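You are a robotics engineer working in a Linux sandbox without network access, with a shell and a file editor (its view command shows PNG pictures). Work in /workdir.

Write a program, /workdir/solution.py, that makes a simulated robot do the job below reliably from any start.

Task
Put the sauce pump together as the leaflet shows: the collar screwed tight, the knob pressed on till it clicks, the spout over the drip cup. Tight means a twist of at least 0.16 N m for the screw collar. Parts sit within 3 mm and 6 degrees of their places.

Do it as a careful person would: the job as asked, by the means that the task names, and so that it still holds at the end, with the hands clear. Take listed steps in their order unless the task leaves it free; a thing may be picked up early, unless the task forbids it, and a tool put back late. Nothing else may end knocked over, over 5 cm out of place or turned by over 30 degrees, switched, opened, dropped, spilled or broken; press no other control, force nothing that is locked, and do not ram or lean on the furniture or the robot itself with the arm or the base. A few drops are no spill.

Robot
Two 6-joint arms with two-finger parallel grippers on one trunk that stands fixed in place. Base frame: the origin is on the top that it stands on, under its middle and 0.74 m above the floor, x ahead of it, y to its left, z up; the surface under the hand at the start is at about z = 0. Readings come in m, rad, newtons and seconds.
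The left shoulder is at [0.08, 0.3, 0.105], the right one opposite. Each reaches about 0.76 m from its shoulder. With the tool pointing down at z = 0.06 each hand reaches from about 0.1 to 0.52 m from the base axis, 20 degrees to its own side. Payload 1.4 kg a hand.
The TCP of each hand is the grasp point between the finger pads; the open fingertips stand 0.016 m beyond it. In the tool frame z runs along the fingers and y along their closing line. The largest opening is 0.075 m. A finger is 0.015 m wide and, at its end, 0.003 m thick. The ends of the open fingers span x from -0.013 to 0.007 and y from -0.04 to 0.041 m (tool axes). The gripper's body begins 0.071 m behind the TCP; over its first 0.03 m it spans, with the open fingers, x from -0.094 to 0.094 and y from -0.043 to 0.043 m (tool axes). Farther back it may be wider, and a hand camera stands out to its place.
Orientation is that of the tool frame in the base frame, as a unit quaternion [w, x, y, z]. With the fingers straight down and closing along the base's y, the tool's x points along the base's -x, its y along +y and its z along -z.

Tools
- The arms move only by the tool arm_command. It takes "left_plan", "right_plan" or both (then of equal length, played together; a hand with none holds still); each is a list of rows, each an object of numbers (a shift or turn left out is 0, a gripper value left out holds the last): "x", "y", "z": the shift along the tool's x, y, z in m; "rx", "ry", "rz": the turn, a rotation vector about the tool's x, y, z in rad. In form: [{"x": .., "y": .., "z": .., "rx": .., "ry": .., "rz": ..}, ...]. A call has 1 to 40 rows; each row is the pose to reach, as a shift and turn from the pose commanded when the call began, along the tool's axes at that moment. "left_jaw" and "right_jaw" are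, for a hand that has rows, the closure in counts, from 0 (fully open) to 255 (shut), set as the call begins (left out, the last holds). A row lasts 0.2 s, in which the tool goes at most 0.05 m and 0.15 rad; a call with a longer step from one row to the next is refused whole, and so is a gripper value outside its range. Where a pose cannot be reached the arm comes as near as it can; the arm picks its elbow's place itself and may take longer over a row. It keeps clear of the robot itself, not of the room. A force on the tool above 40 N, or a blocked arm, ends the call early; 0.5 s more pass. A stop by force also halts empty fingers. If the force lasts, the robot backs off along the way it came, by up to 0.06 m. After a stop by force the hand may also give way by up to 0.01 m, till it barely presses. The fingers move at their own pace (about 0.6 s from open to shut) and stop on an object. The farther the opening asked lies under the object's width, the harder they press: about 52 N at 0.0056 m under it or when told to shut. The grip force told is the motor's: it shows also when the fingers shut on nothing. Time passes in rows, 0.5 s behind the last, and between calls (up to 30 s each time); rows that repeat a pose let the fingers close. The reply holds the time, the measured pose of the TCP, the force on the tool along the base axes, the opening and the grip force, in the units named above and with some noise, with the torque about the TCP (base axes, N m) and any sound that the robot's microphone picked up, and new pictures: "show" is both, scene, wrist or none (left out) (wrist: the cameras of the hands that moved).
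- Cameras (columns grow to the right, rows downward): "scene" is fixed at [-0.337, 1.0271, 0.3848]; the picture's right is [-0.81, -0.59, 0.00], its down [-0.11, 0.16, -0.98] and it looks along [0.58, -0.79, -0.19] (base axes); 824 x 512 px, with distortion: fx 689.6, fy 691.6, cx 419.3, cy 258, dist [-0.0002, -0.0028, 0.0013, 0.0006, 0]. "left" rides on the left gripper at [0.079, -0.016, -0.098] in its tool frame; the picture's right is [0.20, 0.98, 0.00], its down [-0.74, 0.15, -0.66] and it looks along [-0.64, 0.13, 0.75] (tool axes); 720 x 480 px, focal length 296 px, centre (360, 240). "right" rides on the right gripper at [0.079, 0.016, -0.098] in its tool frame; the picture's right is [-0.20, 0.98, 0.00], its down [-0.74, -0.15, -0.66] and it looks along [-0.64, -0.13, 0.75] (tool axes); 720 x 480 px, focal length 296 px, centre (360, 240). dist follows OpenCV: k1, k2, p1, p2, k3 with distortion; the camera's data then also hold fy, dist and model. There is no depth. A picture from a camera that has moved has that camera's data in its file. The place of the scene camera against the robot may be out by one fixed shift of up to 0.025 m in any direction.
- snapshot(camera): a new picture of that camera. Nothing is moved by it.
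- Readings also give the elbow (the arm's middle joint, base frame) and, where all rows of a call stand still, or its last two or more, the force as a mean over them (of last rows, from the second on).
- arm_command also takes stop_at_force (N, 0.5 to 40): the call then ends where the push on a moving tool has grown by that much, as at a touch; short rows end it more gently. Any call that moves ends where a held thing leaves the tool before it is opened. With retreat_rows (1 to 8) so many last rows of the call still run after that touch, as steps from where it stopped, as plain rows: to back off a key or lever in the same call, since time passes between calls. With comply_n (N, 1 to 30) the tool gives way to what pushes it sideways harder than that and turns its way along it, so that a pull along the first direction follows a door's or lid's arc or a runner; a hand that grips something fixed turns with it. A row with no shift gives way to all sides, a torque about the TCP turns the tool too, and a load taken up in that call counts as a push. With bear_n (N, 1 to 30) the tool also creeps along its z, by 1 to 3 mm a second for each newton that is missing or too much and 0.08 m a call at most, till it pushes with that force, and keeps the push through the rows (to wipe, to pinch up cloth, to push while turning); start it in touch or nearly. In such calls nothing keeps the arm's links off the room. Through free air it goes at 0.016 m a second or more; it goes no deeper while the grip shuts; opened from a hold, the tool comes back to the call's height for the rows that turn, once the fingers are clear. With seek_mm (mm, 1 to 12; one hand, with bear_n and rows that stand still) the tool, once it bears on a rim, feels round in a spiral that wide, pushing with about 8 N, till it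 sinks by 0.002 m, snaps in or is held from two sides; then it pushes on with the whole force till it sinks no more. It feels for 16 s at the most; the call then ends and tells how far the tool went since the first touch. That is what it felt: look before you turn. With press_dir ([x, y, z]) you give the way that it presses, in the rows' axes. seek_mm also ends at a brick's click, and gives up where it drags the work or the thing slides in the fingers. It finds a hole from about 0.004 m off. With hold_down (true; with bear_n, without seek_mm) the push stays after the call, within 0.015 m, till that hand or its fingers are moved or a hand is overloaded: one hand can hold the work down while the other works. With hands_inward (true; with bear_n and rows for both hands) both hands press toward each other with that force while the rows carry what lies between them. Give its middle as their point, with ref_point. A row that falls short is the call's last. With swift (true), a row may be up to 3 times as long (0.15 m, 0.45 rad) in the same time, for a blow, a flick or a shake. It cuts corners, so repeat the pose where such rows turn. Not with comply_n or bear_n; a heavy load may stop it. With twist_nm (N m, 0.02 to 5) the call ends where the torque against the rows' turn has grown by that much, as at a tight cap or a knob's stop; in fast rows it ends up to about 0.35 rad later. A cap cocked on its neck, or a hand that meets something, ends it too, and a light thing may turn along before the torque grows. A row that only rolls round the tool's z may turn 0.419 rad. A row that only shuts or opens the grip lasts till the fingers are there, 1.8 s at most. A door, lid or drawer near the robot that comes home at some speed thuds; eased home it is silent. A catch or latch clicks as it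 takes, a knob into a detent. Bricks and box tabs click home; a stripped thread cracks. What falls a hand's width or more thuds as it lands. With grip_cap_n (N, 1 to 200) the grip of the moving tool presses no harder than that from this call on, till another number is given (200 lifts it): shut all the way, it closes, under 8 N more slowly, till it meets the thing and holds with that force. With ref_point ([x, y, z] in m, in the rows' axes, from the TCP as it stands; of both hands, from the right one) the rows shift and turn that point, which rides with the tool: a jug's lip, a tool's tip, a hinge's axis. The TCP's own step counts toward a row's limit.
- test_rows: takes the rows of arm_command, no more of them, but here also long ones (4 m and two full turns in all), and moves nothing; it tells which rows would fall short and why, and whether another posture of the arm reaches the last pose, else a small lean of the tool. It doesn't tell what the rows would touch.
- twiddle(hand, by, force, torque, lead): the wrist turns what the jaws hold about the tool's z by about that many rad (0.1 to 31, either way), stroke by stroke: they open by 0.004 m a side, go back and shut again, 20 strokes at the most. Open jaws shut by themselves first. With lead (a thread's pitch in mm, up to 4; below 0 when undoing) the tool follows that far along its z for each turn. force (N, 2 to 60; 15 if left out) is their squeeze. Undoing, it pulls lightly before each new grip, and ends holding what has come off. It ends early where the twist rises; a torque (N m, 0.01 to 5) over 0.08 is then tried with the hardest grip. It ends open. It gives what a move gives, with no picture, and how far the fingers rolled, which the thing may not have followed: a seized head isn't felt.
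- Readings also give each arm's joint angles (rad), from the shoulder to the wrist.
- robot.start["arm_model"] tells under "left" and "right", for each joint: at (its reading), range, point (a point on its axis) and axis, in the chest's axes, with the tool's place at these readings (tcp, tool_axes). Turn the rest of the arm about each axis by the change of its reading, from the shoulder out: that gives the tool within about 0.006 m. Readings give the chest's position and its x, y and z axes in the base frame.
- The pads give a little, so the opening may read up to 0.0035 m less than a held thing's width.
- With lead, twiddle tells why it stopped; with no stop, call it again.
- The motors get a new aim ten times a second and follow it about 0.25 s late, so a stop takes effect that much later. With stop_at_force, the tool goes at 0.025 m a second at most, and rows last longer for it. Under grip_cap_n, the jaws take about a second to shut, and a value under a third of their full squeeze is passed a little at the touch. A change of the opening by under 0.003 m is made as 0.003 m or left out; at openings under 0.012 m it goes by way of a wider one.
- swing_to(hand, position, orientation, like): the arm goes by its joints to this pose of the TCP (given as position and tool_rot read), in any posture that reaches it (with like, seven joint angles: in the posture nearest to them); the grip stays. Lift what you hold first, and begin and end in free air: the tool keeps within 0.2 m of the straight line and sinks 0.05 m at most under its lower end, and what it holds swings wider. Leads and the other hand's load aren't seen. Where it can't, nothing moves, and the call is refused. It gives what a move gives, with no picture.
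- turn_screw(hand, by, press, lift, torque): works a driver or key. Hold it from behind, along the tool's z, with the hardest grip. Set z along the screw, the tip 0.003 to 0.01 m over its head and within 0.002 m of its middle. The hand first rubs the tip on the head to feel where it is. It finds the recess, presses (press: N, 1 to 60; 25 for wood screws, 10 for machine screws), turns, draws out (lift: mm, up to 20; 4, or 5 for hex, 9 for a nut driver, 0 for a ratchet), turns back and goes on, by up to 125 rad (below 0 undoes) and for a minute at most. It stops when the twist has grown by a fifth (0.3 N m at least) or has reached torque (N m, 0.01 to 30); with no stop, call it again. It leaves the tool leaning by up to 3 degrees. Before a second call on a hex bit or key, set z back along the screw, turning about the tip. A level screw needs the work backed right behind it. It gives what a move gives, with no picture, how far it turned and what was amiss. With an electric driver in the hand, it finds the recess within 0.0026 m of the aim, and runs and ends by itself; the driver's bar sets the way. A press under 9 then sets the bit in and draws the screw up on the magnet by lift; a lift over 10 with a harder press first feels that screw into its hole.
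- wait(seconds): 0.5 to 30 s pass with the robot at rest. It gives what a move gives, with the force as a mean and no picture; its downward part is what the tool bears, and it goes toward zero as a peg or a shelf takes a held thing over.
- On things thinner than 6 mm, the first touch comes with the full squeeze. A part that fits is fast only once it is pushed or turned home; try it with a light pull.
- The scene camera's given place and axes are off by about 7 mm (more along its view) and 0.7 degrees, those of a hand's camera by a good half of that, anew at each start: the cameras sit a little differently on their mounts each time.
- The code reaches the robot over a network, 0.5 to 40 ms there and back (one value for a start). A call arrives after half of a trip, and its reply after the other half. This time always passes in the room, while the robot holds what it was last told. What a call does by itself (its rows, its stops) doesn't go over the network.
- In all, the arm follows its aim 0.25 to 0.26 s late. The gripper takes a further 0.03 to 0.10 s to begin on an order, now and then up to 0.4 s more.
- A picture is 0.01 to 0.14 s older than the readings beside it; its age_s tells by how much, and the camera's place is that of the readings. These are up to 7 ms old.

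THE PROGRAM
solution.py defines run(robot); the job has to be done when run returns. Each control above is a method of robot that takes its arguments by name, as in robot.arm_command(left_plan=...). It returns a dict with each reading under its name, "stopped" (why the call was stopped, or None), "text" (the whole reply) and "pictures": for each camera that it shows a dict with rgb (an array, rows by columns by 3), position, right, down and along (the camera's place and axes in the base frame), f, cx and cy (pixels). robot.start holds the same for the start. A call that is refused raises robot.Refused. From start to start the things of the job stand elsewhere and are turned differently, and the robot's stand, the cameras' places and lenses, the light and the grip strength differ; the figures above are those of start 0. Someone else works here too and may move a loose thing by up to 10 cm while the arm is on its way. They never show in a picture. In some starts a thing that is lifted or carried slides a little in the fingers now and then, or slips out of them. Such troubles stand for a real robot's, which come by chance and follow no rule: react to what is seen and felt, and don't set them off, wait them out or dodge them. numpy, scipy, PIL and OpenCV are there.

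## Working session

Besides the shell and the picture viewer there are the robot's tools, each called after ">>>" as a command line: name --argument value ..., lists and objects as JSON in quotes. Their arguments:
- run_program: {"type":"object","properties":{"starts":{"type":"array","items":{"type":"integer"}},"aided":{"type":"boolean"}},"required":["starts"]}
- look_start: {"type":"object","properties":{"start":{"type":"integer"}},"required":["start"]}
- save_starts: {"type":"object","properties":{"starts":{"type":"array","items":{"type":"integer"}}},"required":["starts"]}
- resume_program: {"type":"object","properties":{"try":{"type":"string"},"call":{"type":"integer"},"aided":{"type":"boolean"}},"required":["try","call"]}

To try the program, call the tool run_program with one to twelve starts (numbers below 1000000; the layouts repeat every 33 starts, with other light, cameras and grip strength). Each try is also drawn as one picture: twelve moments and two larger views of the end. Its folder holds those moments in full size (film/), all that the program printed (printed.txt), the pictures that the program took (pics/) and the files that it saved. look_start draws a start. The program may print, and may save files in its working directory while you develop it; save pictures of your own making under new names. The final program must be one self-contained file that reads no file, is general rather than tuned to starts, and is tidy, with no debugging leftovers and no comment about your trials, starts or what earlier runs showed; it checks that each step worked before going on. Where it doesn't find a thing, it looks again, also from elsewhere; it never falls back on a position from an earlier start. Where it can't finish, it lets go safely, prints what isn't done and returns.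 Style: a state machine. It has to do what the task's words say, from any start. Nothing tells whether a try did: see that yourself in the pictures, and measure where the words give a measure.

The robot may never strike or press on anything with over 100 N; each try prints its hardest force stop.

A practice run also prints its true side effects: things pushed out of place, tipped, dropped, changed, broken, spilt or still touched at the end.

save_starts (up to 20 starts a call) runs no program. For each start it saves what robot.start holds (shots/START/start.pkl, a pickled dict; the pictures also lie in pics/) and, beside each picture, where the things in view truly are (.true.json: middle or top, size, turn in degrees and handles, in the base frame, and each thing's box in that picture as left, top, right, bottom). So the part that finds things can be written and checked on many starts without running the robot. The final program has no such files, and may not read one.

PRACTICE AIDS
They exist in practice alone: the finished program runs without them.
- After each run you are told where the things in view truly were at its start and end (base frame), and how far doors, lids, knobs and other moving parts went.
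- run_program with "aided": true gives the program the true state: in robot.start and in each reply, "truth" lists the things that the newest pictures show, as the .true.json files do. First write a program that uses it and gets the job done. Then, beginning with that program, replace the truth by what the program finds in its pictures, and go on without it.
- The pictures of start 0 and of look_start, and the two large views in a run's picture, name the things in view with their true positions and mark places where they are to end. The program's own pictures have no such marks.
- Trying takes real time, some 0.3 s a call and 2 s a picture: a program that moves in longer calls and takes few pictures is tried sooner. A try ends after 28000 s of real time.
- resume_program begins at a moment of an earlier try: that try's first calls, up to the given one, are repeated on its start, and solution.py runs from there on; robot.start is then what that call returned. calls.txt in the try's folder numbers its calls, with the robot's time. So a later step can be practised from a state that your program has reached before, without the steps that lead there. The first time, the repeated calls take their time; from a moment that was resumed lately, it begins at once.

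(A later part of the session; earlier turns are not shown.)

View /workdir/runs/035_start116/film.png

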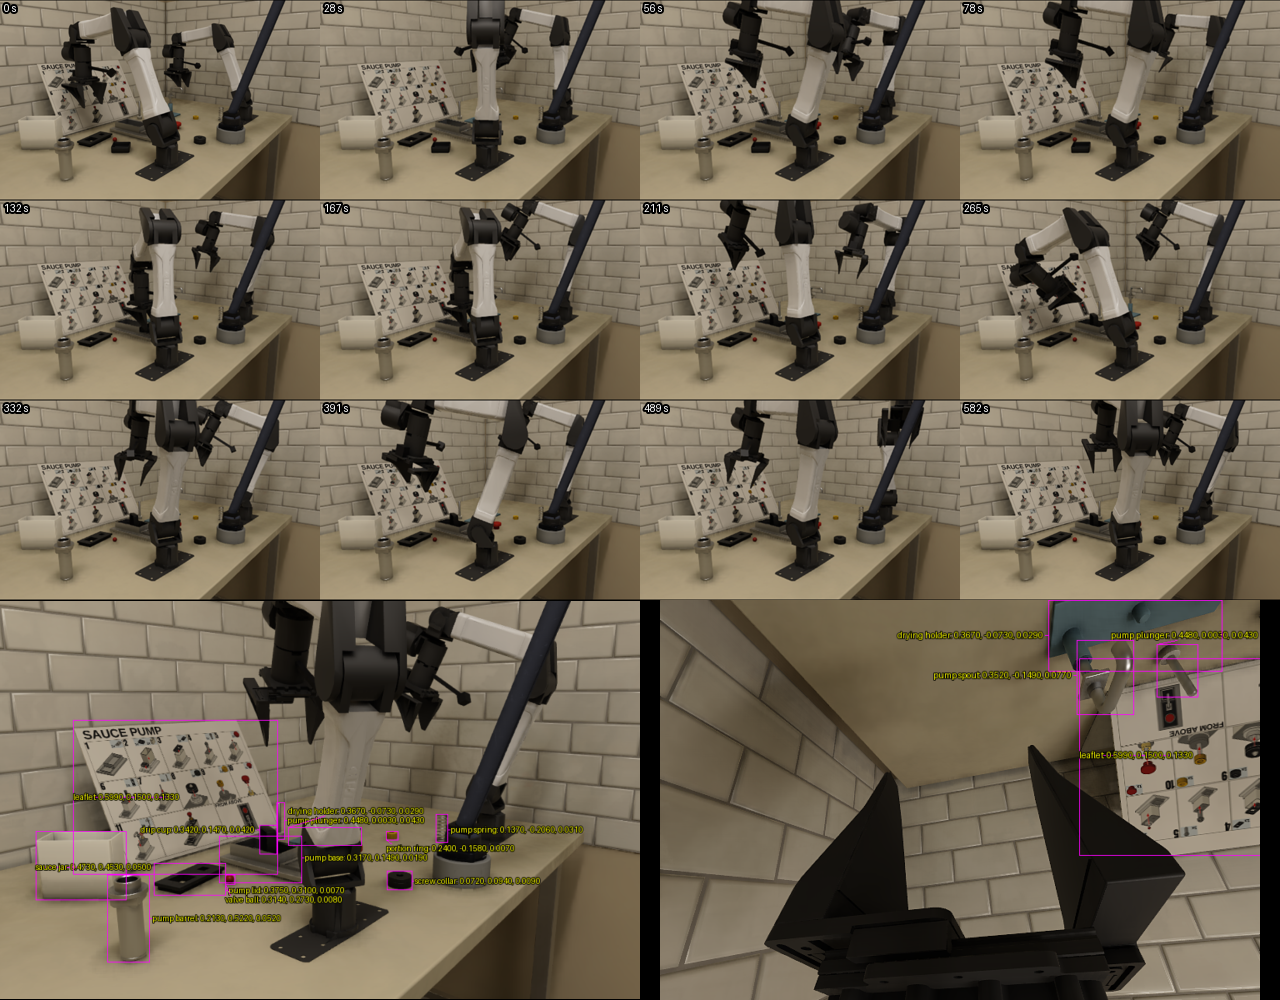

